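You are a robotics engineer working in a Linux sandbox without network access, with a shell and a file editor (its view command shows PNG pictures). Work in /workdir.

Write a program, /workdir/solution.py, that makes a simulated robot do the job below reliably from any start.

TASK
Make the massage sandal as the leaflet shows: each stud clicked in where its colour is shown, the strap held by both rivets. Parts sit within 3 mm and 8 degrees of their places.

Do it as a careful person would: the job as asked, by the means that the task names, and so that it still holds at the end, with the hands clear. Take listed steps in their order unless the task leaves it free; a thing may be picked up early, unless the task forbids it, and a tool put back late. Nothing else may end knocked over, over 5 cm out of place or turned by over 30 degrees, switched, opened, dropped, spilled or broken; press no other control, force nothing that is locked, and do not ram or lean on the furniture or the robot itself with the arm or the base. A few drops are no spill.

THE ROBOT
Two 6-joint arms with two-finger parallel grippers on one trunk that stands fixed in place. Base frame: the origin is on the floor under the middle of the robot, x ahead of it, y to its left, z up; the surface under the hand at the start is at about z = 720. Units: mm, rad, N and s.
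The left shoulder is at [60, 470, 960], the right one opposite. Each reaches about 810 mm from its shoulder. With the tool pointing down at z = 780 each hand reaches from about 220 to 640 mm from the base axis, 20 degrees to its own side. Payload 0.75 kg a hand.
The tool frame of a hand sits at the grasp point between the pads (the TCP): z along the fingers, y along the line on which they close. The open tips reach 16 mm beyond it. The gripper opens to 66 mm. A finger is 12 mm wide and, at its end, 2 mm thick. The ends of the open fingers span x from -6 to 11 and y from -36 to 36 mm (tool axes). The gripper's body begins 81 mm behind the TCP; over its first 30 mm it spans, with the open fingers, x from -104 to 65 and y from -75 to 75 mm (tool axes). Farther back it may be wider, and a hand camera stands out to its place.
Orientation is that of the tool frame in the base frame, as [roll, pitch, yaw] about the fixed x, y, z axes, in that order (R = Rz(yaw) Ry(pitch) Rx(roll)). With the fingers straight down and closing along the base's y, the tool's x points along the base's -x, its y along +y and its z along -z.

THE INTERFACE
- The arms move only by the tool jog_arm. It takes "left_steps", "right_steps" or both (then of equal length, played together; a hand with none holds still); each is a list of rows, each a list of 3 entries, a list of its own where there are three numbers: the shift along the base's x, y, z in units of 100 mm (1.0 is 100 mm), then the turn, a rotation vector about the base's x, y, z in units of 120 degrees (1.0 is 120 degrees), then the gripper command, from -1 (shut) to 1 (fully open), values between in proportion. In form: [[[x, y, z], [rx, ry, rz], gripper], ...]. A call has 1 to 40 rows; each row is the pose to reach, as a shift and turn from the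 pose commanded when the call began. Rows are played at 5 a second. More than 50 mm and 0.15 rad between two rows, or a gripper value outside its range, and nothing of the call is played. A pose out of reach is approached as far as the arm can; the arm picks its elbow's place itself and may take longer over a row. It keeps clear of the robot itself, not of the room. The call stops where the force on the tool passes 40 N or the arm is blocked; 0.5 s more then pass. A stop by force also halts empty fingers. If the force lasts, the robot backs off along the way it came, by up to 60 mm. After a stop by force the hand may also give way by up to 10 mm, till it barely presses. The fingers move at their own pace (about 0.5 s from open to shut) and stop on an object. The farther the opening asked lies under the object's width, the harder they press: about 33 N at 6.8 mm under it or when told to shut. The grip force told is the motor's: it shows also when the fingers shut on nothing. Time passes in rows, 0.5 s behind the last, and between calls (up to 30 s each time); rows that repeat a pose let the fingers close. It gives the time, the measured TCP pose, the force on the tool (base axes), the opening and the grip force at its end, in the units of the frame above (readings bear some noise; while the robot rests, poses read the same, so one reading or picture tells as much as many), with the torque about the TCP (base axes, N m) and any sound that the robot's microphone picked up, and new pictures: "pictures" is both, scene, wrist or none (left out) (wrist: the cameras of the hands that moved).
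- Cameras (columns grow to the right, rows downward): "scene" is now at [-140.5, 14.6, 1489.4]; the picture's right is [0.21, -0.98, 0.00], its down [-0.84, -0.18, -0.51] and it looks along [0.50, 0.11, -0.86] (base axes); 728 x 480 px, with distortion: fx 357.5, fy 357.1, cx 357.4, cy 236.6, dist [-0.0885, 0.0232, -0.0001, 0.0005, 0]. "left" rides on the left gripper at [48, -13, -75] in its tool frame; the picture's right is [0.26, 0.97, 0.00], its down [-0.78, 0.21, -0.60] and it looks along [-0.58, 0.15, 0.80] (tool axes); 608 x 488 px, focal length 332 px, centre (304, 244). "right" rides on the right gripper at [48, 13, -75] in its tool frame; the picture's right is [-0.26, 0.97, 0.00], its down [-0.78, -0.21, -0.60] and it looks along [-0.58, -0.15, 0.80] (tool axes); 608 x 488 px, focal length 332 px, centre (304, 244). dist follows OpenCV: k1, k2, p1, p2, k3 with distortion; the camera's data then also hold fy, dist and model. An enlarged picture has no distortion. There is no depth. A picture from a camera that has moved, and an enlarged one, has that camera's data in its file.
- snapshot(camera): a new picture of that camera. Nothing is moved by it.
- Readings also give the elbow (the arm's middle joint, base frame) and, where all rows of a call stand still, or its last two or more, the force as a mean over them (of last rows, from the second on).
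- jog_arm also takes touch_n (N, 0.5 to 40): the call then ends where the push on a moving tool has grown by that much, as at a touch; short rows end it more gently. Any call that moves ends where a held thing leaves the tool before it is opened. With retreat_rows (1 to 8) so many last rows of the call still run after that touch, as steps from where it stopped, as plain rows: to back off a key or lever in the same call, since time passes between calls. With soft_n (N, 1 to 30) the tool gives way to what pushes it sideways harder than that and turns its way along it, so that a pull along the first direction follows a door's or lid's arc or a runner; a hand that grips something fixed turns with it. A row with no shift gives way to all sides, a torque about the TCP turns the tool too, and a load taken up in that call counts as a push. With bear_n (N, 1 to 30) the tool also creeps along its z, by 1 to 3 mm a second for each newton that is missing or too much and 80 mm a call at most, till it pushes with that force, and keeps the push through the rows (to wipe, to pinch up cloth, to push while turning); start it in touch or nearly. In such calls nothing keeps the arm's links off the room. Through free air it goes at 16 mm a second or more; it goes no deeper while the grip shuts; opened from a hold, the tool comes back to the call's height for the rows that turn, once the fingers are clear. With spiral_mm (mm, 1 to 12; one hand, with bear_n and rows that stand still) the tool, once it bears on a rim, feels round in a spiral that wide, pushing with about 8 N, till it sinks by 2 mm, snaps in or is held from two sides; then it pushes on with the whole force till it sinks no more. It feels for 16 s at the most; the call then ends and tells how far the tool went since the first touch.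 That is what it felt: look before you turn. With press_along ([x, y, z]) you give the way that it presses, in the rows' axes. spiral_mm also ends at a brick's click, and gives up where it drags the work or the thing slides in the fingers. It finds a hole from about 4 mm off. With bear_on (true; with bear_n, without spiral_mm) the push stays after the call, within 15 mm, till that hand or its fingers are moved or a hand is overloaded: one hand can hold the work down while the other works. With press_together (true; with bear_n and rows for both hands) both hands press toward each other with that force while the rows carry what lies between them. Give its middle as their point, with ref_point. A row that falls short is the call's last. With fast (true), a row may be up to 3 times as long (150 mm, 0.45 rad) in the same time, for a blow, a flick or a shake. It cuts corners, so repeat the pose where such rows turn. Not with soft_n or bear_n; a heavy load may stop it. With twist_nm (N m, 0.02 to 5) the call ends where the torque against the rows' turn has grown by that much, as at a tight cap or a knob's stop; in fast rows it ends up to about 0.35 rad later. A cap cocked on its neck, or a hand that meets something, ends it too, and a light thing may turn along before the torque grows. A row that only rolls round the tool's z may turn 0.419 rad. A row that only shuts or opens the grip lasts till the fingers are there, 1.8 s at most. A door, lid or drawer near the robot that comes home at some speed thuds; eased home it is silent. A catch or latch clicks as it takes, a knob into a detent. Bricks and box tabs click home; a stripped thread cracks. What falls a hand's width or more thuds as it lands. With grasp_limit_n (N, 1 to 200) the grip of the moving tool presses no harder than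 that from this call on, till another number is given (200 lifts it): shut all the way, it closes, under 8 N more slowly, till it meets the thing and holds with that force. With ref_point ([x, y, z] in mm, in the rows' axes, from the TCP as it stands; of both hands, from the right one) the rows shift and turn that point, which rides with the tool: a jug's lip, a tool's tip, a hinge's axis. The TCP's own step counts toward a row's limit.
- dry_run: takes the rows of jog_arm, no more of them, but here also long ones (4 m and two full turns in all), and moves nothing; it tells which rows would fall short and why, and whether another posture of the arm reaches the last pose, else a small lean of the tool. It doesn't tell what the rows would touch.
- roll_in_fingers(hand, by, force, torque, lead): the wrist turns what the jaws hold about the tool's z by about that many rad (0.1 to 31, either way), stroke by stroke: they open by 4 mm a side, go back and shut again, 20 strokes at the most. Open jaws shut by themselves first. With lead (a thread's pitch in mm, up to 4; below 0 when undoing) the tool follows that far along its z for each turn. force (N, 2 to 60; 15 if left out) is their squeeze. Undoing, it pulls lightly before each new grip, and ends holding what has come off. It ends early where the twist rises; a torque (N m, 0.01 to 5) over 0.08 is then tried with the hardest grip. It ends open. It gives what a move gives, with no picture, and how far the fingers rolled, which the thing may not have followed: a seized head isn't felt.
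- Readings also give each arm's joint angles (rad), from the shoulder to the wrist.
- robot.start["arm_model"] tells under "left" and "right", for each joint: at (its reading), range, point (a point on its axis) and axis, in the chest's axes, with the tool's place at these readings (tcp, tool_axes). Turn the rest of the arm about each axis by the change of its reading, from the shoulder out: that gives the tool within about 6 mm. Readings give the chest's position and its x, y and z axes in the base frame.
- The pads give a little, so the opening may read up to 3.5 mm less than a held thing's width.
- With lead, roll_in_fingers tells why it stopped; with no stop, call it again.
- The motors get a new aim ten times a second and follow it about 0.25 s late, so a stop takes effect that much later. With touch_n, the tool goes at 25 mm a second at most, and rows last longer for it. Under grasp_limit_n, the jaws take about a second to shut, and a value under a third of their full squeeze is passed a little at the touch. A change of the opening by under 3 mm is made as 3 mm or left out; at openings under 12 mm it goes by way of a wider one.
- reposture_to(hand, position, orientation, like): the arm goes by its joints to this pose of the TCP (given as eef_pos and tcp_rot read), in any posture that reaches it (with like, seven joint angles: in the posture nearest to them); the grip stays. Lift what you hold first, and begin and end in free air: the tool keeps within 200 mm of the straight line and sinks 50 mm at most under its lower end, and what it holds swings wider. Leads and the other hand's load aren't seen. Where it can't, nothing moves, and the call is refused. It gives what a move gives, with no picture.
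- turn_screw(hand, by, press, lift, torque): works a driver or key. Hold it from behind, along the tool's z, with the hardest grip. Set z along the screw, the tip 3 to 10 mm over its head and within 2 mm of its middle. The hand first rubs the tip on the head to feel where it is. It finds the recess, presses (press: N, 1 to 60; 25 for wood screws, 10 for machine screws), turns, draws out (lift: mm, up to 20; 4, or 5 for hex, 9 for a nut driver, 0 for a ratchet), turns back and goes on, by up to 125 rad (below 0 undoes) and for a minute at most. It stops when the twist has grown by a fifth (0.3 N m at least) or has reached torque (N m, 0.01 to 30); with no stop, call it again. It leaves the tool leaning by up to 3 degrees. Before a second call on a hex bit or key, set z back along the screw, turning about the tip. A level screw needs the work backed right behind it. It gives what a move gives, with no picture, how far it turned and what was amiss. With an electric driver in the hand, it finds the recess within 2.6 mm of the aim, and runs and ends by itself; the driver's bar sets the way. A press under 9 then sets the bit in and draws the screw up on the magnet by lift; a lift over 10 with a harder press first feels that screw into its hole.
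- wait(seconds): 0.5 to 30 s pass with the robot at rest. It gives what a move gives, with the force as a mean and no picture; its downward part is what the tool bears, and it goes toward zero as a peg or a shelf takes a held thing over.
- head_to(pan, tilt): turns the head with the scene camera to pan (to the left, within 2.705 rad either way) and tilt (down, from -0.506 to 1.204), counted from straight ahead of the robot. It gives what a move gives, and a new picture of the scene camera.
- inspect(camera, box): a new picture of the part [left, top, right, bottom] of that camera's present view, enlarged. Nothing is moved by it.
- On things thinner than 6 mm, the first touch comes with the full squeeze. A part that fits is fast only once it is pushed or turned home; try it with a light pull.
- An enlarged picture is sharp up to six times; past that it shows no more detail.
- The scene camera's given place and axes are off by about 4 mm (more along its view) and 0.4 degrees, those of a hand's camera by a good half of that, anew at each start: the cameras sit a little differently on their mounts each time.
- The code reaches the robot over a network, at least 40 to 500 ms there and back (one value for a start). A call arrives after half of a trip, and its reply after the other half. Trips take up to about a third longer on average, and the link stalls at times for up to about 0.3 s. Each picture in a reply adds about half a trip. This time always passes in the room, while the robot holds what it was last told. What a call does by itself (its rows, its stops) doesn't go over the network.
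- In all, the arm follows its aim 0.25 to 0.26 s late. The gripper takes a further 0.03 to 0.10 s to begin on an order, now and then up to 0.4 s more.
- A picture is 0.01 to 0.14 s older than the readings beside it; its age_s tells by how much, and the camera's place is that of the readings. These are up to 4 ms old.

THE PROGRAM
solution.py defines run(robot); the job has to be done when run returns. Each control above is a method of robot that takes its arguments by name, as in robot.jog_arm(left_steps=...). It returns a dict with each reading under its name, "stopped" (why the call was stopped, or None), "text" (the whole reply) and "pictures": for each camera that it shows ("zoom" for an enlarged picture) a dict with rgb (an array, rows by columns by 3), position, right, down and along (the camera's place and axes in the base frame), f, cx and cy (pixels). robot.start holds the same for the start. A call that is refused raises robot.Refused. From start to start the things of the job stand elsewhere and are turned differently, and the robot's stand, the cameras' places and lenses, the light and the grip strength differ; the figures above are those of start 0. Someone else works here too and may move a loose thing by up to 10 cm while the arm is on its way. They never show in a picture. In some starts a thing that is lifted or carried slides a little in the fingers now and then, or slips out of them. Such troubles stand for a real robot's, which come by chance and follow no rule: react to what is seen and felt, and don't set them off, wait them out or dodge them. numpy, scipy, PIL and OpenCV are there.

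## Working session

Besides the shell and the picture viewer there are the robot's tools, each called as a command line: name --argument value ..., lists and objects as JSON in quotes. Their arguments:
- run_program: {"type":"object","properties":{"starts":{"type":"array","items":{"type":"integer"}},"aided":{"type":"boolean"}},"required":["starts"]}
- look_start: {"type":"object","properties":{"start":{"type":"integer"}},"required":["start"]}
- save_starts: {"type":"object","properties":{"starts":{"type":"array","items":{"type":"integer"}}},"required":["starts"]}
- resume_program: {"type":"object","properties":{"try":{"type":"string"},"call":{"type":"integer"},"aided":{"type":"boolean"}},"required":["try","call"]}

Start 0 reads:
t: 0.0
left_eef_pos: [445.7, 357.0, 981.8]
left_tcp_rot: [3.137, -0.012, 3.138]
left_force: [-0.1, -0.8, 0.2]
left_torque: [-0.02, -0.02, -0.04]
left_grip_width: 65.9
left_finger_force: 0.1
left_joint angles: [0.286, 0.176, 0.0, 1.606, -0.002, 1.372, 0.283]
left_elbow: [167.0, 439.1, 1245.0]
right_eef_pos: [352.1, -31.0, 1003.9]
right_tcp_rot: [-3.129, -0.009, -3.14]
right_force: [-1.4, -1.0, -0.1]
right_torque: [0.02, 0.0, 0.0]
right_grip_width: 65.9
right_finger_force: 0.0
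right_joint angles: [0.983, 0.675, 0.0, 0.74, 0.0, 1.742, 0.979]
right_elbow: [190.1, -275.1, 1157.1]
chest position: [0.0, -0.0, 959.8]
chest axes: [[1.0, -0.0002, 0.0], [0.0002, 1.0, 0.0], [0.0, 0.0, 1.0]]
head pan, tilt: [0.216, 1.035]
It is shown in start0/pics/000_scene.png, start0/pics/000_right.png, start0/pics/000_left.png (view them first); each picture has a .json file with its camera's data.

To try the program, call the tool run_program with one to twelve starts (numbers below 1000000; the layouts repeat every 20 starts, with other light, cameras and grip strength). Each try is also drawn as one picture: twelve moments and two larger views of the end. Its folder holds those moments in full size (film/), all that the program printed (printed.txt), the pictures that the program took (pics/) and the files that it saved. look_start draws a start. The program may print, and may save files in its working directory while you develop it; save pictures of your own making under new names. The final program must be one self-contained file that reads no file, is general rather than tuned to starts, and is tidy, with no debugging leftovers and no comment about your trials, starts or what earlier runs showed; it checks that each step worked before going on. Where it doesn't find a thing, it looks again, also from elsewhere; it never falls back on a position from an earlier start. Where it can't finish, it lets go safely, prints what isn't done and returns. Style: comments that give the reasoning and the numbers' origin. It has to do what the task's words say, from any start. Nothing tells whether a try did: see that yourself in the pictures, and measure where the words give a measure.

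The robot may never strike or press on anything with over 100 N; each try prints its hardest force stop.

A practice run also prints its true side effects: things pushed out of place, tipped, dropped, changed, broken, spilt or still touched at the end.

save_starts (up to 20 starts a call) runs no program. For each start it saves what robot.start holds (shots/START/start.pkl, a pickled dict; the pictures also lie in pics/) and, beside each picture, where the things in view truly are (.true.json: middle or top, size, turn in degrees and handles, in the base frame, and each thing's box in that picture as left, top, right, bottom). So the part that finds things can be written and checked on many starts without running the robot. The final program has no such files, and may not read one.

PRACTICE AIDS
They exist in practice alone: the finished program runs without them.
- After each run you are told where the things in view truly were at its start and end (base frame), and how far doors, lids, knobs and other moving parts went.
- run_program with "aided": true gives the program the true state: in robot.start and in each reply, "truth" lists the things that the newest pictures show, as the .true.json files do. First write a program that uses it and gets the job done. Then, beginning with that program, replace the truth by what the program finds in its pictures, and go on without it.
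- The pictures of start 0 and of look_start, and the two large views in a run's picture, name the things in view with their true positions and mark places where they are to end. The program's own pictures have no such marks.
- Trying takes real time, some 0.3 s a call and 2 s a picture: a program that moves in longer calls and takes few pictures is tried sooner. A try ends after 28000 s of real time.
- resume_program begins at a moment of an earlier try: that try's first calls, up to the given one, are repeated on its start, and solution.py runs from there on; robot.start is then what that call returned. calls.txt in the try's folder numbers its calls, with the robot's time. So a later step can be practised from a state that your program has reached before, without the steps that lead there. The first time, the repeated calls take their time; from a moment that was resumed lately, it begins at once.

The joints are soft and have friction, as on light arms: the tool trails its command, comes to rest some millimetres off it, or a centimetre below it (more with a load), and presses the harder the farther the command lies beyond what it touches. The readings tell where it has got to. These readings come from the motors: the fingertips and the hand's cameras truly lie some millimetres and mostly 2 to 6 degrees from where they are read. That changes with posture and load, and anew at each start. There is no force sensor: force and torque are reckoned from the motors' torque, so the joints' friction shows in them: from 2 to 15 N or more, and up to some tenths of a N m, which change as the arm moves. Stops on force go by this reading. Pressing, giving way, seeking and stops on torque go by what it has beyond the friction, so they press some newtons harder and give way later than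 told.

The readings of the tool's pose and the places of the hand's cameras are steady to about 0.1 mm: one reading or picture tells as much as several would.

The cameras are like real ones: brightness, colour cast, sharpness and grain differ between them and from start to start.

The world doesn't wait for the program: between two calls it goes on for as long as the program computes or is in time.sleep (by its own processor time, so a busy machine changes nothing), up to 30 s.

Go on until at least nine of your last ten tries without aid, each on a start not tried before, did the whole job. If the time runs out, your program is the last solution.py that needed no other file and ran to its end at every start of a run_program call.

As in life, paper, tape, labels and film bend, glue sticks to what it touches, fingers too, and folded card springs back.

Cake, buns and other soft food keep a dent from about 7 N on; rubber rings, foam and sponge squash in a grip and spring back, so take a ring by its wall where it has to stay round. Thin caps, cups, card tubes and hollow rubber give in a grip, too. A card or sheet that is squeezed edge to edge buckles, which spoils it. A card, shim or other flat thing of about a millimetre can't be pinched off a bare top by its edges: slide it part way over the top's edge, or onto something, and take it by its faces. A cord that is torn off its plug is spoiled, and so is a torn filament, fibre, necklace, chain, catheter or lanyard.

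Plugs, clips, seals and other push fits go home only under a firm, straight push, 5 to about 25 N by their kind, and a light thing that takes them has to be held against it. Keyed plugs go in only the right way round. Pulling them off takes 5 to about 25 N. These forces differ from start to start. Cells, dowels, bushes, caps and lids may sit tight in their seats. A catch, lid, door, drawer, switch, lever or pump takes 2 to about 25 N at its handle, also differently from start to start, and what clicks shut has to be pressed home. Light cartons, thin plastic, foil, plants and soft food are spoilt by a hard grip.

```bash
cd /workdir; ls -laR . | head -50; cat start0/pics/*.json; nproc; free -g; python3 -c "import cv2, scipy, numpy; print(cv2.__version__, scipy.__version__, numpy.__version__)"
```

```text
.:
total 16
drwxr-xr-x  4 agent agent 4096 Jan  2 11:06 .
drwxr-xr-x 22 root  root  4096 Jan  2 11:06 ..
drwxr-xr-x  2 agent agent 4096 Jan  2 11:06 pics
drwxr-xr-x  3 agent agent 4096 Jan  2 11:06 start0

./pics:
total 8
drwxr-xr-x 2 agent agent 4096 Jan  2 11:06 .
drwxr-xr-x 4 agent agent 4096 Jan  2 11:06 ..

./start0:
total 12
drwxr-xr-x 3 agent agent 4096 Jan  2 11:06 .
drwxr-xr-x 4 agent agent 4096 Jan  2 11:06 ..
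drwxr-xr-x 2 agent agent 4096 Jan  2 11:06 pics

./start0/pics:
total 1280
drwxr-xr-x 2 agent agent   4096 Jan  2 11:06 .
drwxr-xr-x 3 agent agent   4096 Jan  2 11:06 ..
-rw-r--r-- 1 agent agent    195 Jan  1  1970 000_left.json
-rw-r--r-- 1 agent agent 456189 Jan  1  1970 000_left.png
-rw-r--r-- 1 agent agent    198 Jan  1  1970 000_right.json
-rw-r--r-- 1 agent agent 366283 Jan  1  1970 000_right.png
-rw-r--r-- 1 agent agent    275 Jan  1  1970 000_scene.json
-rw-r--r-- 1 agent agent 461088 Jan  1  1970 000_scene.png
{"position": [399.8, 344.2, 1057.9], "right": [-0.2538, 0.9673, 0.0074], "down": [0.7829, 0.2009, 0.5887], "along": [0.568, 0.1552, -0.8083], "f": 331.9, "cx": 304.0, "cy": 244.0, "age_s": 0.021}{"position": [304.6, -17.9, 1078.3], "right": [0.2531, 0.9673, -0.0142], "down": [0.7803, -0.1955, 0.5941], "along": [0.5719, -0.1615, -0.8043], "f": 331.9, "cx": 304.0, "cy": 244.0, "age_s": 0.037}{"position": [-140.5, 14.6, 1489.4], "right": [0.2145, -0.9767, 0.0], "down": [-0.8397, -0.1844, -0.5107], "along": [0.4989, 0.1095, -0.8597], "f": 357.5, "cx": 357.4, "cy": 236.6, "fy": 357.1, "dist": [-0.0885, 0.0232, -0.0001, 0.0005, 0], "model": "radial", "age_s": 0.044}2
               total        used        free      shared  buff/cache   available
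Mem:               3           0           3           0           0           3
Swap:              0           0           0
4.12.0 1.16.1 2.3.5
```

View /workdir/start0/pics/000_scene.png

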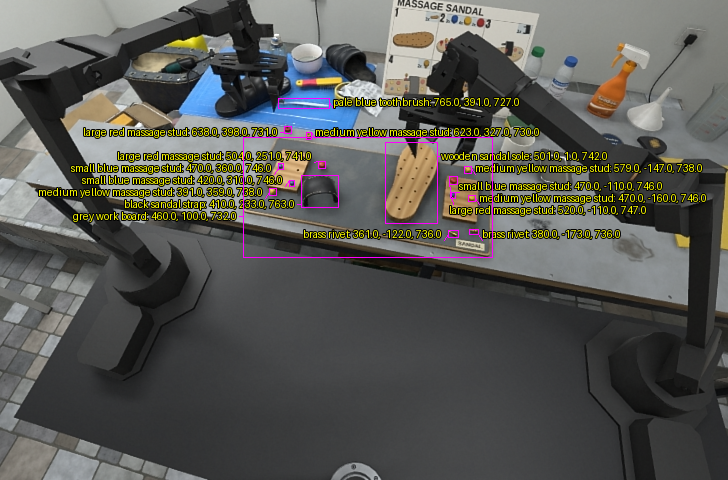

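View /workdir/start0/pics/000_right.png

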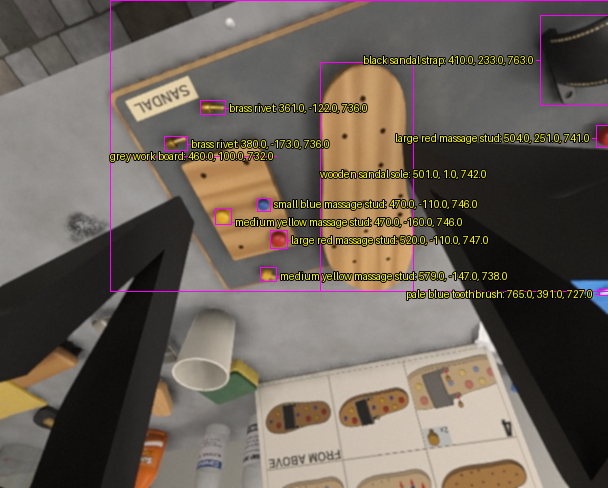

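View /workdir/start0/pics/000_left.png

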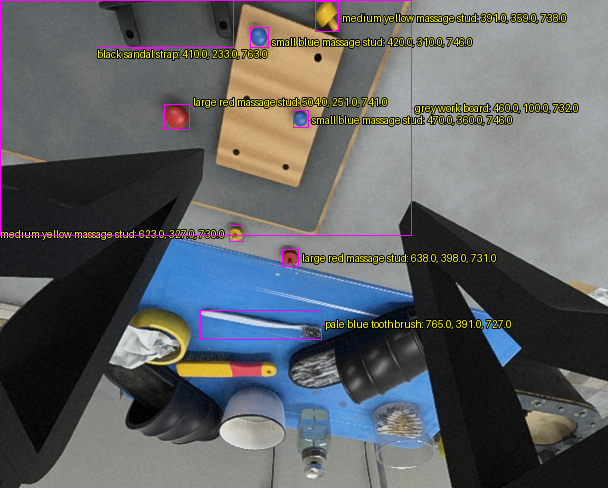

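save_starts --starts '[0,1,2,3,4,5,6,7,8,9,10,11,12,13,14,15,16,17,18,19]'

```text
shots/0: start.pkl, pics/000_scene.true.json, pics/000_right.true.json, pics/000_left.true.json
shots/1: start.pkl, pics/000_scene.true.json, pics/000_right.true.json, pics/000_left.true.json
shots/2: start.pkl, pics/000_scene.true.json, pics/000_right.true.json, pics/000_left.true.json
shots/3: start.pkl, pics/000_scene.true.json, pics/000_right.true.json, pics/000_left.true.json
shots/4: start.pkl, pics/000_scene.true.json, pics/000_right.true.json, pics/000_left.true.json
shots/5: start.pkl, pics/000_scene.true.json, pics/000_right.true.json, pics/000_left.true.json
shots/6: start.pkl, pics/000_scene.true.json, pics/000_right.true.json, pics/000_left.true.json
shots/7: start.pkl, pics/000_scene.true.json, pics/000_right.true.json, pics/000_left.true.json
shots/8: start.pkl, pics/000_scene.true.json, pics/000_right.true.json, pics/000_left.true.json
shots/9: start.pkl, pics/000_scene.true.json, pics/000_right.true.json, pics/000_left.true.json
shots/10: start.pkl, pics/000_scene.true.json, pics/000_right.true.json, pics/000_left.true.json
shots/11: start.pkl, pics/000_scene.true.json, pics/000_right.true.json, pics/000_left.true.json
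shots/12: start.pkl, pics/000_scene.true.json, pics/000_right.true.json, pics/000_left.true.json
shots/13: start.pkl, pics/000_scene.true.json, pics/000_right.true.json, pics/000_left.true.json
shots/14: start.pkl, pics/000_scene.true.json, pics/000_right.true.json, pics/000_left.true.json
shots/15: start.pkl, pics/000_scene.true.json, pics/000_right.true.json, pics/000_left.true.json
shots/16: start.pkl, pics/000_scene.true.json, pics/000_right.true.json, pics/000_left.true.json
shots/17: start.pkl, pics/000_scene.true.json, pics/000_right.true.json, pics/000_left.true.json
shots/18: start.pkl, pics/000_scene.true.json, pics/000_right.true.json, pics/000_left.true.json
shots/19: start.pkl, pics/000_scene.true.json, pics/000_right.true.json, pics/000_left.true.json
```

```bash
cd /workdir; ls -la shots/0 shots/0/pics; cat shots/0/pics/000_scene.true.json; echo; python3 -c "
import pickle
s=pickle.load(open('shots/0/start.pkl','rb'))
for k,v in s.items():
    if k=='pictures':
        for c,p in v.items(): print(c,{kk:(vv if kk!='rgb' else vv.shape) for kk,vv in p.items()})
    else: print(k,':',v)
"
```

```text
shots/0:
total 2780
drwxr-xr-x  3 agent agent    4096 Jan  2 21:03 .
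drwxr-xr-x 22 agent agent    4096 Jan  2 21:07 ..
drwxr-xr-x  2 agent agent    4096 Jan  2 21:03 pics
-rw-r--r--  1 agent agent 2833339 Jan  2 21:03 start.pkl

shots/0/pics:
total 1288
drwxr-xr-x 2 agent agent   4096 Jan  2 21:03 .
drwxr-xr-x 3 agent agent   4096 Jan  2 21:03 ..
-rw-r--r-- 1 agent agent    195 Jan  1  1970 000_left.json
-rw-r--r-- 1 agent agent 466951 Jan  1  1970 000_left.png
-rw-r--r-- 1 agent agent   2701 Jan  1  1970 000_left.true.json
-rw-r--r-- 1 agent agent    198 Jan  1  1970 000_right.json
-rw-r--r-- 1 agent agent 359848 Jan  1  1970 000_right.png
-rw-r--r-- 1 agent agent   2768 Jan  1  1970 000_right.true.json
-rw-r--r-- 1 agent agent    275 Jan  1  1970 000_scene.json
-rw-r--r-- 1 agent agent 452089 Jan  1  1970 000_scene.png
-rw-r--r-- 1 agent agent   2916 Jan  1  1970 000_scene.true.json
{"time_s": 0.0, "things": [{"name": "wooden sandal sole", "centre": [501.0, 1.0, 742.0], "size": [276.0, 108.0, 24.0], "yaw": -9.0, "tilt": 0, "foot_top_z": [730.0, 754.0], "box": [385, 142, 437, 223]}, {"name": "black sandal strap", "centre": [410.0, 233.0, 763.0], "size": [75.0, 91.0, 66.0], "yaw": -158.0, "tilt": 0, "foot_top_z": [730.0, 796.0], "box": [301, 175, 338, 207]}, {"name": "large red massage stud", "centre": [504.0, 251.0, 741.0], "size": [20.0, 20.0, 22.0], "yaw": -87.0, "tilt": 0, "foot_top_z": [730.0, 752.0], "box": [318, 161, 325, 168]}, {"name": "medium yellow massage stud", "centre": [391.0, 359.0, 738.0], "size": [16.0, 16.0, 21.0], "yaw": -119.0, "tilt": 90, "foot_top_z": [730.0, 746.0], "box": [269, 188, 276, 195]}, {"name": "small blue massage stud", "centre": [470.0, -110.0, 746.0], "size": [13.0, 13.0, 20.0], "yaw": -90.0, "tilt": 0, "foot_top_z": [736.0, 756.0], "box": [450, 192, 455, 198]}, {"name": "large red massage stud", "centre":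 [520.0, -110.0, 747.0], "size": [20.0, 20.0, 22.0], "yaw": -90.0, "tilt": 0, "foot_top_z": [736.0, 758.0], "box": [449, 176, 457, 184]}, {"name": "medium yellow massage stud", "centre": [623.0, 327.0, 730.0], "size": [16.0, 16.0, 21.0], "yaw": -3.0, "tilt": 180, "foot_top_z": [720.0, 741.0], "box": [306, 132, 311, 139]}, {"name": "small blue massage stud", "centre": [420.0, 310.0, 746.0], "size": [13.0, 13.0, 20.0], "yaw": -90.0, "tilt": 0, "foot_top_z": [736.0, 756.0], "box": [289, 180, 294, 186]}, {"name": "medium yellow massage stud", "centre": [579.0, -147.0, 738.0], "size": [16.0, 16.0, 21.0], "yaw": -137.0, "tilt": 90, "foot_top_z": [730.0, 746.0], "box": [464, 166, 471, 173]}, {"name": "large red massage stud", "centre": [638.0, 398.0, 731.0], "size": [20.0, 20.0, 22.0], "yaw": 86.0, "tilt": 180, "foot_top_z": [720.0, 742.0], "box": [284, 126, 291, 133]}, {"name": "medium yellow massage stud", "centre": [470.0, -160.0, 746.0], "size": [16.0, 16.0, 21.0], "yaw": -90.0, "tilt": 0, "foot_top_z": [736.0, 757.0], "box": [468, 195, 475, 201]}, {"name": "small blue massage stud", "centre": [470.0, 360.0, 746.0], "size": [13.0, 13.0, 20.0], "yaw": -90.0, "tilt": 0, "foot_top_z": [736.0, 756.0], "box": [278, 163, 283, 169]}, {"name": "brass rivet", "centre": [361.0, -122.0, 736.0], "size": [12.0, 12.0, 22.0], "yaw": 69.0, "tilt": 90, "foot_top_z": [730.0, 742.0], "box": [448, 230, 458, 237]}, {"name": "brass rivet", "centre": [380.0, -173.0, 736.0], "size": [12.0, 12.0, 22.0], "yaw": 88.0, "tilt": 90, "foot_top_z": [730.0, 742.0], "box": [469, 229, 478, 234]}, {"name": "grey work board", "centre": [460.0, 100.0, 732.0], "size": [640.0, 280.0, 25.0], "yaw": -90.0, "tilt": 0, "foot_top_z": [720.0, 745.0], "box": [243, 137, 492, 257]}, {"name": "pale blue toothbrush", "centre":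 [765.0, 391.0, 727.0], "size": [177.0, 12.0, 15.0], "yaw": 95.0, "tilt": 0, "foot_top_z": [720.0, 735.0], "box": [278, 98, 329, 108]}]}
stopped : None
text : t: 0.0
left_eef_pos: [445.7, 357.0, 981.8]
left_tcp_rot: [3.137, -0.012, 3.138]
left_force: [-0.1, -0.8, 0.2]
left_torque: [-0.02, -0.02, -0.04]
left_grip_width: 65.9
left_finger_force: 0.1
left_joint angles: [0.286, 0.176, 0.0, 1.606, -0.002, 1.372, 0.283]
left_elbow: [167.0, 439.1, 1245.0]
right_eef_pos: [352.1, -31.0, 1003.9]
right_tcp_rot: [-3.129, -0.009, -3.14]
right_force: [-1.4, -1.0, -0.1]
right_torque: [0.02, 0.0, 0.0]
right_grip_width: 65.9
right_finger_force: 0.0
right_joint angles: [0.983, 0.675, 0.0, 0.74, 0.0, 1.742, 0.979]
right_elbow: [190.1, -275.1, 1157.1]
chest position: [0.0, -0.0, 959.8]
chest axes: [[1.0, -0.0002, 0.0], [0.0002, 1.0, 0.0], [0.0, 0.0, 1.0]]
head pan, tilt: [0.216, 1.035]
t : 0.0
left_eef_pos : [445.7, 357.0, 981.8]
left_tcp_rot : [3.137, -0.012, 3.138]
left_force : [-0.1, -0.8, 0.2]
left_torque : [-0.02, -0.02, -0.04]
left_grip_width : 65.9
left_finger_force : 0.1
left_joint angles : [0.286, 0.176, 0.0, 1.606, -0.002, 1.372, 0.283]
left_elbow : [167.0, 439.1, 1245.0]
right_eef_pos : [352.1, -31.0, 1003.9]
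right_tcp_rot : [-3.129, -0.009, -3.14]
right_force : [-1.4, -1.0, -0.1]
right_torque : [0.02, 0.0, 0.0]
right_grip_width : 65.9
right_finger_force : 0.0
right_joint angles : [0.983, 0.675, 0.0, 0.74, 0.0, 1.742, 0.979]
right_elbow : [190.1, -275.1, 1157.1]
chest position : [0.0, -0.0, 959.8]
chest axes : [[1.0, -0.0002, 0.0], [0.0002, 1.0, 0.0], [0.0, 0.0, 1.0]]
head pan, tilt : [0.216, 1.035]
scene {'position': array([-140.5,   14.6, 1489.4]), 'right': array([ 0.2145, -0.9767,  0.    ]), 'down': array([-0.8397, -0.1844, -0.5107]), 'along': array([ 0.4989,  0.1095, -0.8597]), 'f': 357.5, 'cx': 357.4, 'cy': 236.6, 'fy': 357.1, 'dist': array([-0.0885,  0.0232, -0.0001,  0.0005,  0.    ]), 'model': 'radial', 'age_s': 0.044, 'rgb': (480, 728, 3)}
right {'position': array([ 304.6,  -17.9, 1078.3]), 'right': array([ 0.2531,  0.9673, -0.0142]), 'down': array([ 0.7803, -0.1955,  0.5941]), 'along': array([ 0.5719, -0.1615, -0.8043]), 'f': 331.9, 'cx': 304.0, 'cy': 244.0, 'age_s': 0.037, 'rgb': (488, 608, 3)}
left {'position': array([ 399.8,  344.2, 1057.9]), 'right': array([-0.2538,  0.9673,  0.0074]), 'down': array([0.7829, 0.2009, 0.5887]), 'along': array([ 0.568 ,  0.1552, -0.8083]), 'f': 331.9, 'cx': 304.0, 'cy': 244.0, 'age_s': 0.021, 'rgb': (488, 608, 3)}
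arm_model : {'left': {'at': [0.28571, 0.17698, 0.0, 1.60605, -0.00175, 1.3727, 0.28257], 'range': [[-3.05433, 3.05433], [-1.81514, 1.22173], [0.0, 0.0], [0.03491, 3.10669], [-3.05433, 3.05433], [-1.8326, 2.19911], [-3.05433, 3.05433]], 'point': [[60.0, 470.0, -48.0], [60.0, 470.0, 0.0], [60.0, 470.0, 0.0], [166.9, 438.6, 284.8], [354.5, 383.5, 242.7], [448.3, 356.0, 221.6], [446.9, 356.6, 116.9]], 'axis': [[0.0, 0.0, -1.0], [0.2818, 0.9595, 0.0], [0.0, 0.0, 0.0], [0.2818, 0.9595, 0.0], [-0.9379, 0.2754, 0.2107], [0.2821, 0.9594, 0.0017], [0.0132, -0.0057, 0.9999]], 'slides': [False, False, False, False, False, False, False], 'tcp': [445.8, 357.1, 21.9], 'tool_axes': [[-0.9999, 0.0025, 0.0124], [0.0026, 1.0, 0.0056], [-0.0124, 0.0057, -0.9999]]}, 'right': {'at': [0.98332, 0.67544, 0.0, 0.7395, 0.00087, 1.74149, 0.98], 'range': [[-3.05433, 3.05433], [-1.81514, 1.22173], [0.0, 0.0], [0.03491, 3.10669], [-3.05433, 3.05433], [-1.8326, 2.19911], [-3.05433, 3.05433]], 'point': [[60.0, -470.0, -48.1], [60.0, -470.0, 0.0], [60.0, -470.0, 0.0], [189.7, -275.2, 196.9], [299.2, -110.7, 227.9], [354.0, -28.5, 243.5], [353.1, -29.8, 138.7]], 'axis': [[0.0, 0.0, 1.0], [-0.8323, 0.5543, 0.0], [0.0, 0.0, 0.0], [-0.8323, 0.5543, 0.0], [0.5475, 0.8223, 0.1552], [-0.8324, 0.5542, 0.0008], [-0.0089, -0.0119, -0.9999]], 'slides': [False, False, False, False, False, False, False], 'tcp': [352.3, -30.9, 43.7], 'tool_axes': [[-1.0, -0.0027, 0.0081], [-0.0028, 0.9999, -0.0119], [-0.0081, -0.0119, -0.9999]]}}
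```

```bash
cd /workdir; cat > mont.py <<'E'
import sys, cv2, numpy as np
def mont(files, out, cols, scale=1.0, crop=None):
    ims=[]
    for f in files:
        im=cv2.imread(f) if isinstance(f,str) else f
        if crop: im=im[crop[1]:crop[3],crop[0]:crop[2]]
        im=cv2.resize(im,None,fx=scale,fy=scale,interpolation=cv2.INTER_CUBIC if scale>1 else cv2.INTER_AREA)
        ims.append(im)
    h=max(i.shape[0] for i in ims); w=max(i.shape[1] for i in ims)
    rows=(len(ims)+cols-1)//cols
    M=np.zeros((rows*h,cols*w,3),np.uint8)
    for k,i in enumerate(ims):
        M[k//cols*h:k//cols*h+i.shape[0],k%cols*w:k%cols*w+i.shape[1]]=i
    cv2.imwrite(out,M)
E
mkdir -p v; python3 -c "
from mont import mont
mont([f'shots/{i}/pics/000_scene.png' for i in range(1,7)],'v/a.png',2)
"
python3 - <<'E'
import json,pickle
for i in range(20):
    T={}
    for c in ['scene','left','right']:
        for t in json.load(open(f'/workdir/shots/{i}/pics/000_{c}.true.json'))['things']:
            T[(t['name'],tuple(t['centre']))]=t
    s=pickle.load(open(f'/workdir/shots/{i}/start.pkl','rb'))
    print('==',i,s['left_eef_pos'],s['right_eef_pos'],s['head pan, tilt'],s['pictures']['scene']['position'],s['arm_model']['left']['point'][1],s['chest position'])
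    for k,t in sorted(T.items()):
        n=t['name'].replace(' massage stud','')
        print('  ',n,[int(x) for x in t['centre']],int(t['yaw']),t['tilt'], t['size'] if ('stud' not in t['name'] and 'rivet' not in n) else '',end=';')
    print()
E
```

```text
== 0 [445.7, 357.0, 981.8] [352.1, -31.0, 1003.9] [0.216, 1.035] [-140.5   14.6 1489.4] [60.0, 470.0, 0.0] [0.0, -0.0, 959.8]
   black sandal strap [410, 233, 763] -158 0 [75.0, 91.0, 66.0];   brass rivet [361, -122, 736] 69 90 ;   brass rivet [380, -173, 736] 88 90 ;   grey work board [460, 100, 732] -90 0 [640.0, 280.0, 25.0];   large red [504, 251, 741] -87 0 ;   large red [520, -110, 747] -90 0 ;   large red [638, 398, 731] 86 180 ;   medium yellow [391, 359, 738] -119 90 ;   medium yellow [470, -160, 746] -90 0 ;   medium yellow [579, -147, 738] -137 90 ;   medium yellow [623, 327, 730] -3 180 ;   pale blue toothbrush [765, 391, 727] 95 0 [177.0, 12.0, 15.0];   small blue [420, 310, 746] -90 0 ;   small blue [470, -110, 746] -90 0 ;   small blue [470, 360, 746] -90 0 ;   wooden sandal sole [501, 1, 742] -9 0 [276.0, 108.0, 24.0];
== 1 [362.6, 277.5, 1035.2] [349.6, -54.1, 1009.9] [-0.134, 1.007] [-137.8   -9.3 1491.3] [60.0, 470.0, 0.0] [-0.0, 0.1, 960.0]
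   black sandal strap [339, 54, 763] -18 0 [75.0, 91.0, 66.0];   brass rivet [310, -242, 736] 19 90 ;   brass rivet [335, -180, 736] 5 90 ;   grey work board [410, 0, 732] -90 0 [640.0, 280.0, 25.0];   large red [420, 210, 747] -90 0 ;   large red [488, 319, 741] 81 0 ;   large red [540, -210, 740] 88 90 ;   medium yellow [370, 260, 746] -90 0 ;   medium yellow [434, -305, 738] 5 90 ;   medium yellow [517, -245, 738] -35 90 ;   medium yellow [537, 178, 738] -80 90 ;   small blue [384, 155, 736] 49 90 ;   small blue [420, -210, 746] -90 0 ;   small blue [420, 260, 746] -90 0 ;   wooden sandal sole [472, 0, 742] -90 0 [276.0, 108.0, 24.0];
== 2 [381.7, 236.2, 1027.6] [351.5, -40.2, 981.8] [-0.052, 1.0] [-136.7   -3.7 1491.7] [60.0, 470.0, 0.0] [0.0, 0.1, 959.9]
   black sandal strap [308, 48, 763] -58 0 [75.0, 91.0, 66.0];   brass rivet [334, -216, 736] 134 90 ;   brass rivet [365, -198, 743] -91 0 ;   grey work board [409, 11, 732] -91 0 [640.0, 280.0, 25.0];   large red [397, 186, 741] -123 0 ;   large red [508, -199, 741] 17 0 ;   large red [538, 252, 741] -135 0 ;   medium yellow [336, 274, 738] -139 90 ;   medium yellow [404, -288, 738] -125 90 ;   medium yellow [472, 220, 746] -91 0 ;   medium yellow [563, -219, 730] 25 180 ;   small blue [322, 181, 736] 172 90 ;   small blue [415, -199, 746] -91 0 ;   small blue [435, 317, 736] -63 90 ;   wooden sandal sole [471, 10, 742] -91 0 [276.0, 108.0, 24.0];
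== 3 [348.0, 66.1, 1025.9] [430.3, -330.9, 1007.3] [-0.066, 1.08] [-142.1   -4.3 1486.3] [60.0, 470.0, 0.0] [0.2, -0.1, 960.1]
   black sandal strap [311, -166, 763] 83 0 [75.0, 91.0, 66.0];   brass rivet [311, -443, 736] -60 90 ;   brass rivet [315, -477, 736] 53 90 ;   cream brush cup [610, -570, 768] -90 0 [76.0, 74.0, 95.0];   grey work board [410, -200, 732] -90 0 [640.0, 280.0, 25.0];   large red [395, -26, 741] 108 0 ;   large red [437, 189, 730] 61 90 ;   large red [470, -410, 747] -90 0 ;   medium yellow [329, 35, 738] -56 90 ;   medium yellow [420, -460, 746] -90 0 ;   medium yellow [470, 10, 746] -90 0 ;   medium yellow [509, -469, 738] 0 90 ;   small blue [297, -29, 736] 19 90 ;   small blue [392, 107, 736] -88 90 ;   small blue [420, -410, 746] -90 0 ;   wooden sandal sole [539, -217, 742] -59 0 [276.0, 108.0, 24.0];
== 4 [353.2, 224.8, 1042.8] [285.6, -49.3, 1074.1] [0.005, 0.82] [-1.2640e+02  4.0000e-01  1.5053e+03] [60.0, 470.0, 0.0] [0.0, 0.1, 960.2]
   black sandal strap [362, 80, 763] 51 0 [75.0, 91.0, 66.0];   brass rivet [370, -160, 743] -90 0 ;   brass rivet [396, -262, 736] 14 90 ;   grey work board [410, 50, 732] -90 0 [640.0, 280.0, 25.0];   large red [435, 217, 741] -10 0 ;   large red [503, 348, 741] -32 0 ;   large red [539, -185, 741] 83 0 ;   medium yellow [346, 359, 738] 49 90 ;   medium yellow [447, -245, 738] 84 90 ;   medium yellow [500, 232, 738] 6 90 ;   medium yellow [536, -242, 738] -96 90 ;   small blue [329, 271, 736] 29 90 ;   small blue [420, -160, 746] -90 0 ;   small blue [448, 366, 736] 30 90 ;   wooden sandal sole [458, -64, 742] -7 0 [276.0, 108.0, 24.0];
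== 5 [327.7, 134.9, 1033.6] [329.2, -129.6, 1006.5] [-0.133, 0.853] [-128.9  -10.5 1502.7] [60.0, 470.0, 0.0] [0.1, -0.1, 960.1]
   black sandal strap [392, -39, 763] -19 0 [75.0, 91.0, 66.0];   brass rivet [357, -322, 736] -74 90 ;   brass rivet [363, -390, 736] -70 90 ;   grey work board [460, -110, 732] -91 0 [640.0, 280.0, 25.0];   large red [472, 100, 747] -91 0 ;   large red [549, 193, 741] 79 0 ;   large red [588, -321, 740] 89 90 ;   medium yellow [362, 169, 738] -58 90 ;   medium yellow [454, -409, 738] -19 90 ;   medium yellow [507, -397, 737] -20 56 ;   medium yellow [528, 66, 738] 10 90 ;   small blue [359, 132, 736] -90 90 ;   small blue [468, -320, 746] -91 0 ;   small blue [478, 197, 736] 51 90 ;   wooden sandal sole [596, -133, 742] 69 0 [276.0, 108.0, 24.0];
== 6 [359.2, 215.6, 1045.4] [327.4, -134.8, 1044.2] [-0.14, 0.867] [-129.7  -10.8 1501.5] [60.0, 470.0, 0.0] [-0.1, -0.1, 960.0]
   black sandal strap [340, -20, 763] -20 0 [75.0, 91.0, 66.0];   brass rivet [358, -352, 736] 0 90 ;   brass rivet [420, -260, 743] -90 0 ;   grey work board [460, -50, 732] -90 0 [640.0, 280.0, 25.0];   large red [476, 116, 741] -103 0 ;   large red [565, -263, 741] -169 0 ;   large red [578, 187, 741] -81 0 ;   medium yellow [395, 252, 738] -125 90 ;   medium yellow [470, -310, 746] -90 0 ;   medium yellow [545, -351, 738] 31 90 ;   medium yellow [574, 125, 738] -131 90 ;   small blue [365, 132, 736] -57 90 ;   small blue [470, -260, 746] -90 0 ;   small blue [470, 210, 746] -90 0 ;   wooden sandal sole [581, -55, 742] -49 0 [276.0, 108.0, 24.0];
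== 7 [375.9, 183.2, 1000.4] [319.1, -153.4, 1047.6] [-0.187, 0.894] [-131.7  -14.2 1499.5] [60.0, 470.0, 0.0] [0.1, 0.0, 959.9]
   black sandal strap [321, -125, 763] -143 0 [75.0, 91.0, 66.0];   brass rivet [311, -326, 736] -56 90 ;   brass rivet [391, -399, 736] -8 90 ;   grey work board [410, -100, 732] -90 0 [640.0, 280.0, 25.0];   large red [417, 39, 740] 0 90 ;   large red [517, -311, 741] 73 0 ;   large red [519, 182, 741] -91 0 ;   medium yellow [340, 168, 738] -114 90 ;   medium yellow [420, -360, 746] -90 0 ;   medium yellow [464, -396, 738] -86 90 ;   medium yellow [513, 135, 738] -65 90 ;   pale blue toothbrush [715, 191, 727] 95 0 [177.0, 12.0, 15.0];   small blue [377, 20, 736] -60 90 ;   small blue [420, -310, 746] -90 0 ;   small blue [420, 160, 746] -90 0 ;   wooden sandal sole [541, -145, 742] -131 0 [276.0, 108.0, 24.0];
== 8 [359.7, 213.8, 1059.6] [338.7, -103.5, 1038.0] [0.086, 0.983] [-135.9    6.1 1492.9] [60.0, 470.0, 0.0] [0.1, 0.0, 960.0]
   black sandal strap [400, -64, 763] -178 0 [75.0, 91.0, 66.0];   brass rivet [366, -352, 736] -34 90 ;   brass rivet [420, -260, 743] -90 0 ;   grey work board [460, -50, 732] -90 0 [640.0, 280.0, 25.0];   large red [493, 123, 741] -145 0 ;   large red [529, 260, 741] 2 0 ;   large red [572, -306, 741] 166 180 ;   medium yellow [335, 192, 738] 60 90 ;   medium yellow [495, -352, 738] -87 90 ;   medium yellow [549, 154, 738] -62 90 ;   medium yellow [557, -349, 738] -47 90 ;   small blue [385, 129, 736] -19 90 ;   small blue [439, 269, 736] 31 90 ;   small blue [470, -260, 746] -90 0 ;   wooden sandal sole [522, -50, 742] -90 0 [276.0, 108.0, 24.0];
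== 9 [334.0, 118.2, 1050.1] [379.1, -176.1, 968.9] [-0.248, 0.962] [-136.4  -17.8 1494.5] [60.0, 470.0, 0.0] [-0.2, -0.0, 959.9]
   black sandal strap [383, -41, 763] 27 0 [75.0, 91.0, 66.0];   brass rivet [361, -376, 736] 64 90 ;   brass rivet [375, -317, 736] 69 90 ;   grey work board [465, -102, 732] -90 0 [640.0, 280.0, 25.0];   large red [477, 108, 747] -90 0 ;   large red [527, 157, 747] -90 0 ;   large red [551, -291, 741] 57 0 ;   medium yellow [316, 130, 730] 180 180 ;   medium yellow [477, -398, 738] 57 90 ;   medium yellow [499, 67, 738] -107 90 ;   medium yellow [555, -352, 738] 65 90 ;   small blue [459, 58, 736] -96 90 ;   small blue [474, -312, 746] -90 0 ;   small blue [483, 190, 736] 37 90 ;   wooden sandal sole [535, -190, 742] -174 0 [276.0, 108.0, 24.0];
== 10 [357.7, 322.1, 1068.0] [289.8, -7.2, 1000.7] [-0.002, 0.998] [-1.3660e+02 -1.0000e-01  1.4918e+03] [60.0, 470.0, 0.0] [0.0, -0.0, 960.0]
   black sandal strap [317, 126, 763] -85 0 [75.0, 91.0, 66.0];   brass rivet [350, -133, 736] 81 90 ;   brass rivet [386, -278, 726] -88 90 ;   grey work board [410, 50, 732] -90 0 [640.0, 280.0, 25.0];   large red [420, 260, 747] -90 0 ;   large red [472, 342, 741] 94 0 ;   large red [522, -183, 741] -48 0 ;   medium yellow [287, 349, 738] -29 90 ;   medium yellow [446, -257, 738] 0 90 ;   medium yellow [467, 222, 738] -37 90 ;   medium yellow [532, -236, 738] -55 90 ;   small blue [273, 253, 736] 89 90 ;   small blue [420, -160, 746] -90 0 ;   small blue [420, 310, 746] -90 0 ;   wooden sandal sole [477, 29, 742] 88 0 [276.0, 108.0, 24.0];
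== 11 [328.2, 133.1, 1027.7] [399.4, -220.1, 984.8] [-0.356, 0.935] [-137.4  -25.8 1496.4] [60.0, 470.0, 0.0] [0.0, -0.1, 960.0]
   black sandal strap [327, -162, 763] 98 0 [75.0, 91.0, 66.0];   brass rivet [370, -310, 743] -90 0 ;   cream brush cup [610, -470, 768] -90 0 [76.0, 74.0, 95.0];   grey work board [410, -100, 732] -90 0 [640.0, 280.0, 25.0];   large red [392, 40, 740] 180 90 ;   large red [477, -257, 741] 171 180 ;   large red [510, 149, 741] 169 0 ;   medium yellow [315, 171, 738] -79 90 ;   medium yellow [420, -360, 746] -90 0 ;   medium yellow [502, -354, 738] -55 90 ;   medium yellow [529, 84, 738] -21 90 ;   small blue [313, 57, 736] -73 90 ;   small blue [420, -310, 746] -90 0 ;   small blue [420, 160, 746] -90 0 ;   wooden sandal sole [541, -60, 742] 30 0 [276.0, 108.0, 24.0];
== 12 [376.1, 235.0, 1065.5] [350.6, -49.6, 1023.1] [0.208, 1.044] [-140.9   13.9 1488.7] [60.0, 470.0, 0.0] [-0.1, -0.0, 960.0]
   black sandal strap [338, -32, 763] -138 0 [75.0, 91.0, 66.0];   brass rivet [351, -314, 736] -57 90 ;   brass rivet [366, -208, 743] -90 0 ;   grey work board [407, 2, 732] -90 0 [640.0, 280.0, 25.0];   large red [408, 142, 740] -1 90 ;   large red [520, -228, 741] -44 0 ;   large red [546, 288, 741] 129 0 ;   medium yellow [380, 295, 738] -92 90 ;   medium yellow [448, -297, 738] -37 90 ;   medium yellow [466, -259, 746] -90 0 ;   medium yellow [537, 231, 738] -55 90 ;   small blue [363, 157, 736] 39 90 ;   small blue [416, -208, 746] -90 0 ;   small blue [418, 262, 746] -90 0 ;   wooden sandal sole [539, 26, 742] -74 0 [276.0, 108.0, 24.0];
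== 13 [340.6, 97.3, 1019.5] [367.5, -200.2, 1039.4] [-0.461, 0.805] [-134.3  -36.1 1506.6] [60.0, 470.0, 0.0] [0.0, -0.0, 960.0]
   black sandal strap [353, -90, 763] -101 0 [75.0, 91.0, 66.0];   brass rivet [322, -501, 736] -18 90 ;   brass rivet [394, -379, 736] 27 90 ;   grey work board [410, -200, 732] -90 0 [640.0, 280.0, 25.0];   large red [420, 10, 747] -90 0 ;   large red [493, 94, 741] 0 0 ;   large red [525, -396, 741] 47 0 ;   medium yellow [316, 82, 738] -73 90 ;   medium yellow [440, -493, 738] -32 90 ;   medium yellow [493, -500, 738] 46 90 ;   medium yellow [523, 19, 738] -5 90 ;   small blue [350, -21, 736] -43 90 ;   small blue [420, -410, 746] -90 0 ;   small blue [454, 106, 736] 42 90 ;   wooden sandal sole [552, -169, 742] 51 6 [276.0, 108.0, 24.0];
== 14 [348.0, 231.2, 997.9] [347.6, -66.1, 974.3] [-0.272, 0.993] [-138.8  -19.  1492.2] [60.0, 470.0, 0.0] [0.0, 0.1, 960.0]
   black sandal strap [313, 19, 763] -112 0 [75.0, 91.0, 66.0];   brass rivet [297, -282, 736] -153 90 ;   brass rivet [370, -210, 743] -90 0 ;   grey work board [410, 0, 732] -90 0 [640.0, 280.0, 25.0];   large red [420, 210, 747] -90 0 ;   large red [491, 312, 741] -63 0 ;   large red [517, -237, 741] -36 0 ;   medium yellow [327, 285, 738] -126 90 ;   medium yellow [420, -260, 746] -90 0 ;   medium yellow [470, 210, 746] -90 0 ;   medium yellow [488, -293, 738] 69 90 ;   small blue [273, 237, 736] 64 90 ;   small blue [399, 306, 736] -141 90 ;   small blue [420, -210, 746] -90 0 ;   wooden sandal sole [540, 19, 742] -50 0 [276.0, 108.0, 24.0];
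== 15 [355.8, 220.3, 974.8] [338.2, -102.2, 994.3] [0.017, 0.967] [-1.3460e+02  1.3000e+00  1.4942e+03] [60.0, 470.0, 0.0] [-0.1, -0.1, 959.9]
   black sandal strap [321, -84, 763] -109 0 [75.0, 91.0, 66.0];   brass rivet [292, -368, 736] -61 90 ;   brass rivet [338, -296, 736] 98 90 ;   grey work board [410, -50, 732] -90 0 [640.0, 280.0, 25.0];   large red [420, 160, 747] -90 0 ;   large red [467, 281, 731] 54 170 ;   large red [498, -270, 741] -166 0 ;   medium yellow [356, 256, 738] 58 90 ;   medium yellow [385, -340, 738] -120 90 ;   medium yellow [443, -367, 738] 63 90 ;   medium yellow [526, 161, 738] 36 90 ;   pale blue toothbrush [715, 241, 727] 95 0 [177.0, 12.0, 15.0];   small blue [325, 94, 736] 59 90 ;   small blue [394, 251, 736] 41 90 ;   small blue [420, -260, 746] -90 0 ;   wooden sandal sole [534, -66, 742] -46 0 [276.0, 108.0, 24.0];
== 16 [370.8, 194.4, 1003.2] [378.5, -177.3, 997.4] [0.042, 0.962] [-134.4    3.1 1494.5] [60.0, 470.0, 0.0] [-0.0, 0.0, 960.1]
   black sandal strap [328, 28, 763] -91 0 [75.0, 91.0, 66.0];   brass rivet [307, -285, 736] 83 90 ;   brass rivet [338, -310, 736] 30 90 ;   cream brush cup [610, -420, 768] -90 0 [76.0, 74.0, 95.0];   grey work board [412, -58, 732] -91 0 [640.0, 280.0, 25.0];   large red [431, 99, 741] -55 180 ;   large red [470, -269, 747] -91 0 ;   large red [513, 245, 741] -175 0 ;   medium yellow [337, 223, 738] -96 90 ;   medium yellow [419, -318, 746] -91 0 ;   medium yellow [507, 164, 738] 49 90 ;   medium yellow [511, -332, 738] -52 90 ;   small blue [352, 118, 736] 48 90 ;   small blue [401, 259, 736] 12 90 ;   small blue [420, -268, 746] -91 0 ;   wooden sandal sole [553, -103, 742] -30 4 [276.0, 108.0, 24.0];
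== 17 [437.4, 293.5, 1017.2] [282.1, -68.4, 1070.1] [-0.086, 0.813] [-126.4   -6.9 1505.9] [60.0, 470.0, 0.0] [0.1, 0.1, 960.1]
   black sandal strap [344, -5, 763] -85 0 [75.0, 91.0, 66.0];   brass rivet [347, -184, 736] -75 90 ;   brass rivet [355, -307, 736] 52 90 ;   grey work board [410, 0, 732] -90 0 [640.0, 280.0, 25.0];   large red [403, 157, 741] 63 0 ;   large red [470, -210, 747] -90 0 ;   large red [526, 276, 741] -26 0 ;   medium yellow [323, 268, 738] 65 90 ;   medium yellow [423, -286, 740] -27 114 ;   medium yellow [470, 210, 746] -90 0 ;   medium yellow [550, -232, 738] -48 90 ;   pale blue toothbrush [715, 291, 727] 95 0 [177.0, 12.0, 15.0];   small blue [370, 210, 746] -90 0 ;   small blue [420, -210, 746] -90 0 ;   small blue [420, 260, 746] -90 0 ;   wooden sandal sole [531, 32, 742] -71 0 [276.0, 108.0, 24.0];
== 18 [382.7, 368.8, 1056.1] [288.1, -36.0, 1039.3] [0.318, 1.028] [-141.9   21.4 1489.8] [60.0, 470.0, 0.0] [0.1, 0.1, 959.9]
   black sandal strap [294, -21, 758] 97 7 [75.0, 91.0, 66.0];   brass rivet [328, -200, 736] 27 90 ;   brass rivet [394, -150, 736] -63 90 ;   grey work board [412, 35, 732] -90 0 [640.0, 280.0, 25.0];   large red [444, 193, 741] -129 180 ;   large red [475, 326, 741] -134 0 ;   large red [552, -172, 741] 127 0 ;   medium yellow [315, 297, 738] -99 90 ;   medium yellow [424, -225, 746] -90 0 ;   medium yellow [522, -268, 738] -7 90 ;   small blue [311, 198, 736] -93 90 ;   small blue [420, 295, 746] -90 0 ;   small blue [424, -175, 746] -90 0 ;   wooden sandal sole [530, 36, 742] -91 0 [276.0, 108.0, 24.0];
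== 19 [361.8, 209.8, 1048.4] [346.1, -71.6, 991.1] [-0.112, 0.881] [-130.2   -8.7 1500.6] [60.0, 470.0, 0.0] [-0.0, 0.1, 960.1]
   black sandal strap [287, -15, 760] -54 13 [75.0, 91.0, 66.0];   brass rivet [335, -242, 736] 49 90 ;   brass rivet [365, -262, 743] -90 0 ;   grey work board [407, -3, 732] -90 0 [640.0, 280.0, 25.0];   large red [389, 153, 741] 43 0 ;   large red [465, -213, 747] -90 0 ;   large red [469, 257, 747] -90 0 ;   medium yellow [313, 269, 738] -33 90 ;   medium yellow [386, -307, 738] 21 90 ;   medium yellow [504, 221, 738] 43 90 ;   medium yellow [542, -307, 738] 58 90 ;   small blue [318, 144, 736] -103 90 ;   small blue [415, -213, 746] -90 0 ;   small blue [420, 288, 736] 49 90 ;   wooden sandal sole [501, -11, 742] -105 0 [276.0, 108.0, 24.0];
```

View /workdir/v/a.png

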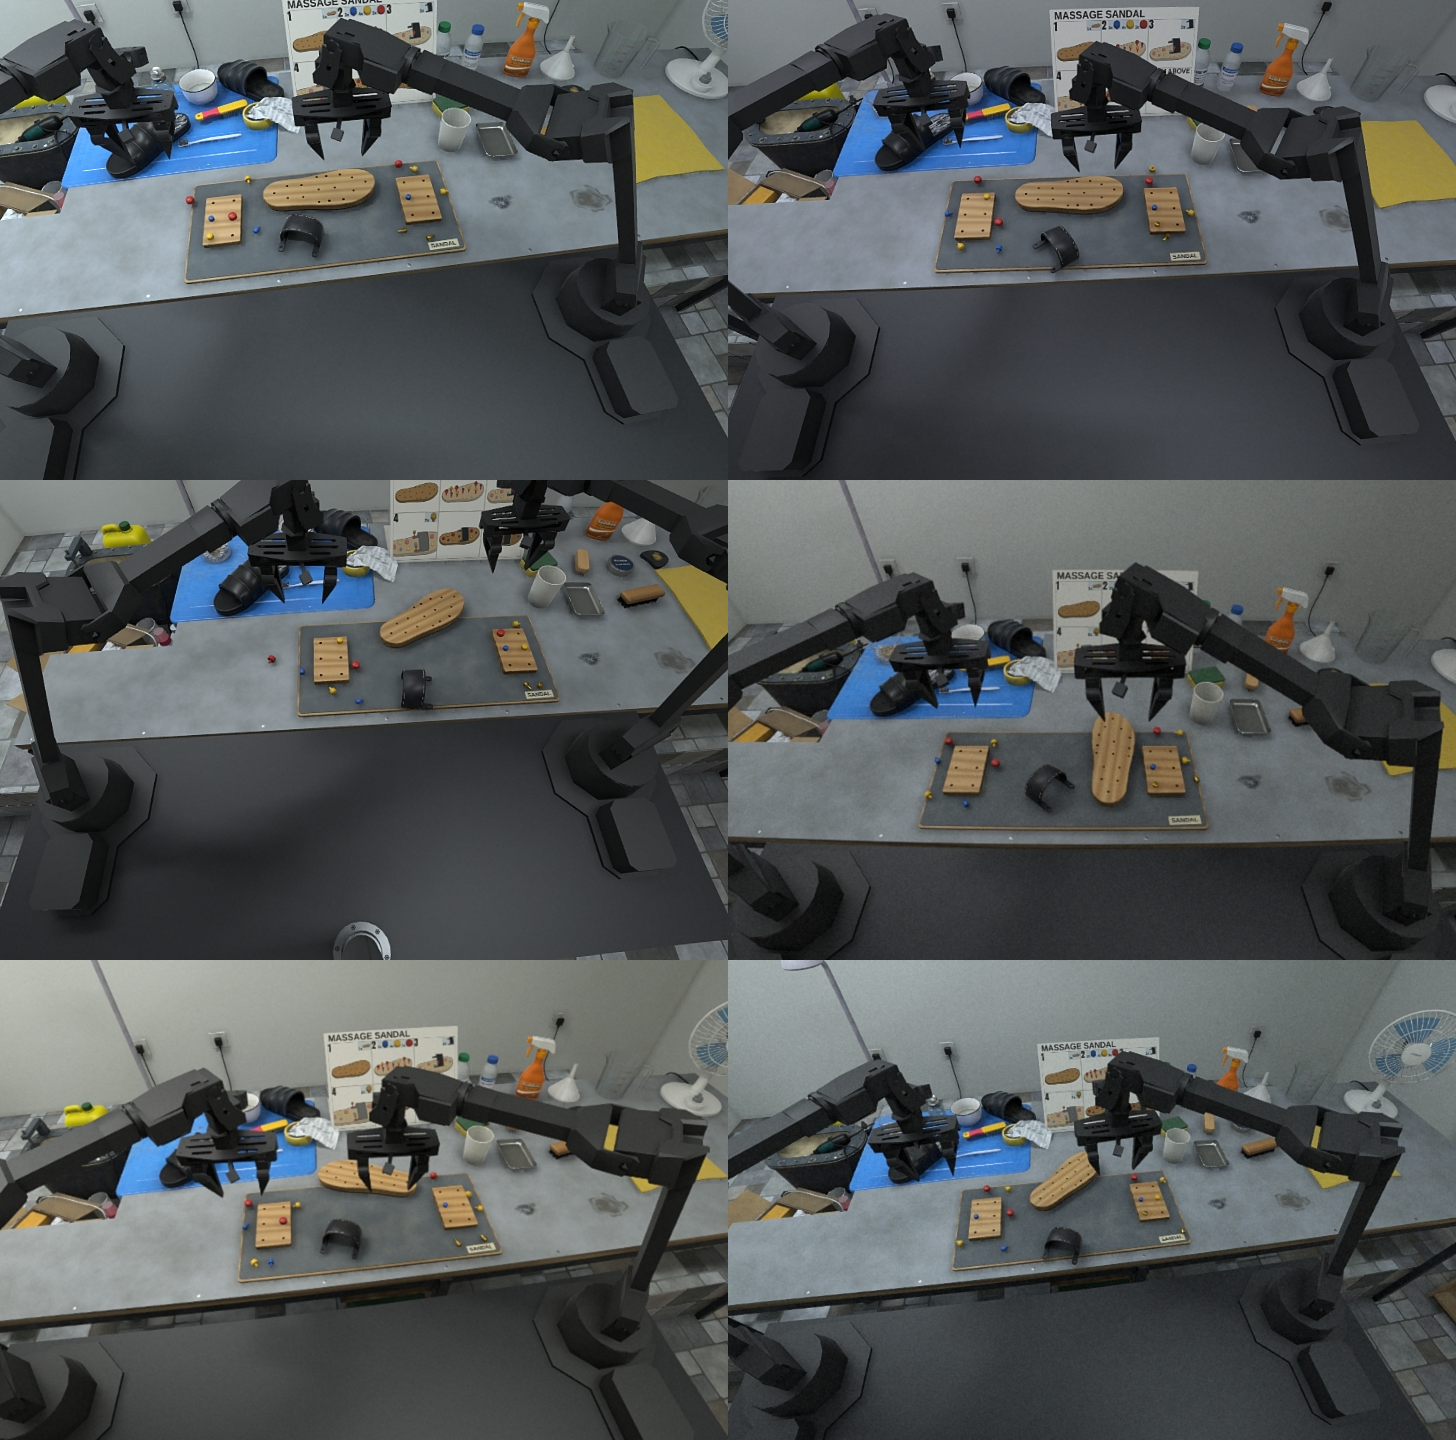

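```bash
cd /workdir; cat > solution.py <<'E'
import numpy as np, cv2
def run(robot):
    s=robot.start
    # move arms aside
    def go(hand,p):
        r=robot.wait(seconds=0.5)
        cur=np.array(r[hand+'_eef_pos']); d=np.array(p)-cur
        n=int(np.ceil(np.linalg.norm(d)/40))
        rows=[[list(d*(i+1)/n/100),[0,0,0],1] for i in range(n)]
        r=robot.jog_arm(**{hand+'_steps':rows},pictures='none')
        print(r['text'])
        return r
    go('left',[350,500,1000]); go('right',[350,-450,1000])
    r=robot.head_to(pan=0.0,tilt=0.75)
    print(r['text'])
    p=r['pictures']['scene']
    def box(P,w,h):
        v=np.array(P)-p['position']; z=v@p['along']
        u=p['cx']+p['f']*(v@p['right'])/z; vv=p['cy']+p['f']*(v@p['down'])/z
        return [int(u-w/2),int(vv-h/2),int(u+w/2),int(vv+h/2)]
    T={t['name']:t['centre'] for t in s['truth']} if isinstance(s['truth'],list) else None
    print(s['truth'])
    by=T['grey work board'][1]; bx=T['grey work board'][0]
    r=robot.inspect(camera='scene',box=box([bx+400,by-100,870],220,160)); print(r['text'], {k:v for k,v in r['pictures']['zoom'].items() if k!='rgb'}, r['pictures']['zoom']['rgb'].shape)
    for dx in (-35,35):
      for dz in (-25,25):
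        b=box([bx+400,by-100,870],100,70)
        r=robot.inspect(camera='scene',box=[b[0]+dx,b[1]+dz,b[2]+dx,b[3]+dz]); print(r['pictures']['zoom']['rgb'].shape)
    r=robot.inspect(camera='scene',box=box([bx,by,730],300,200))
    r=robot.inspect(camera='scene',box=box(T['wooden sandal sole'],120,80))
    r=robot.inspect(camera='scene',box=box(T['black sandal strap'],90,60))
    r=robot.inspect(camera='scene',box=box([bx,by+230,730],120,80))
    r=robot.inspect(camera='scene',box=box([bx,by-230,730],120,80))
E
```

```text
(no output)
```

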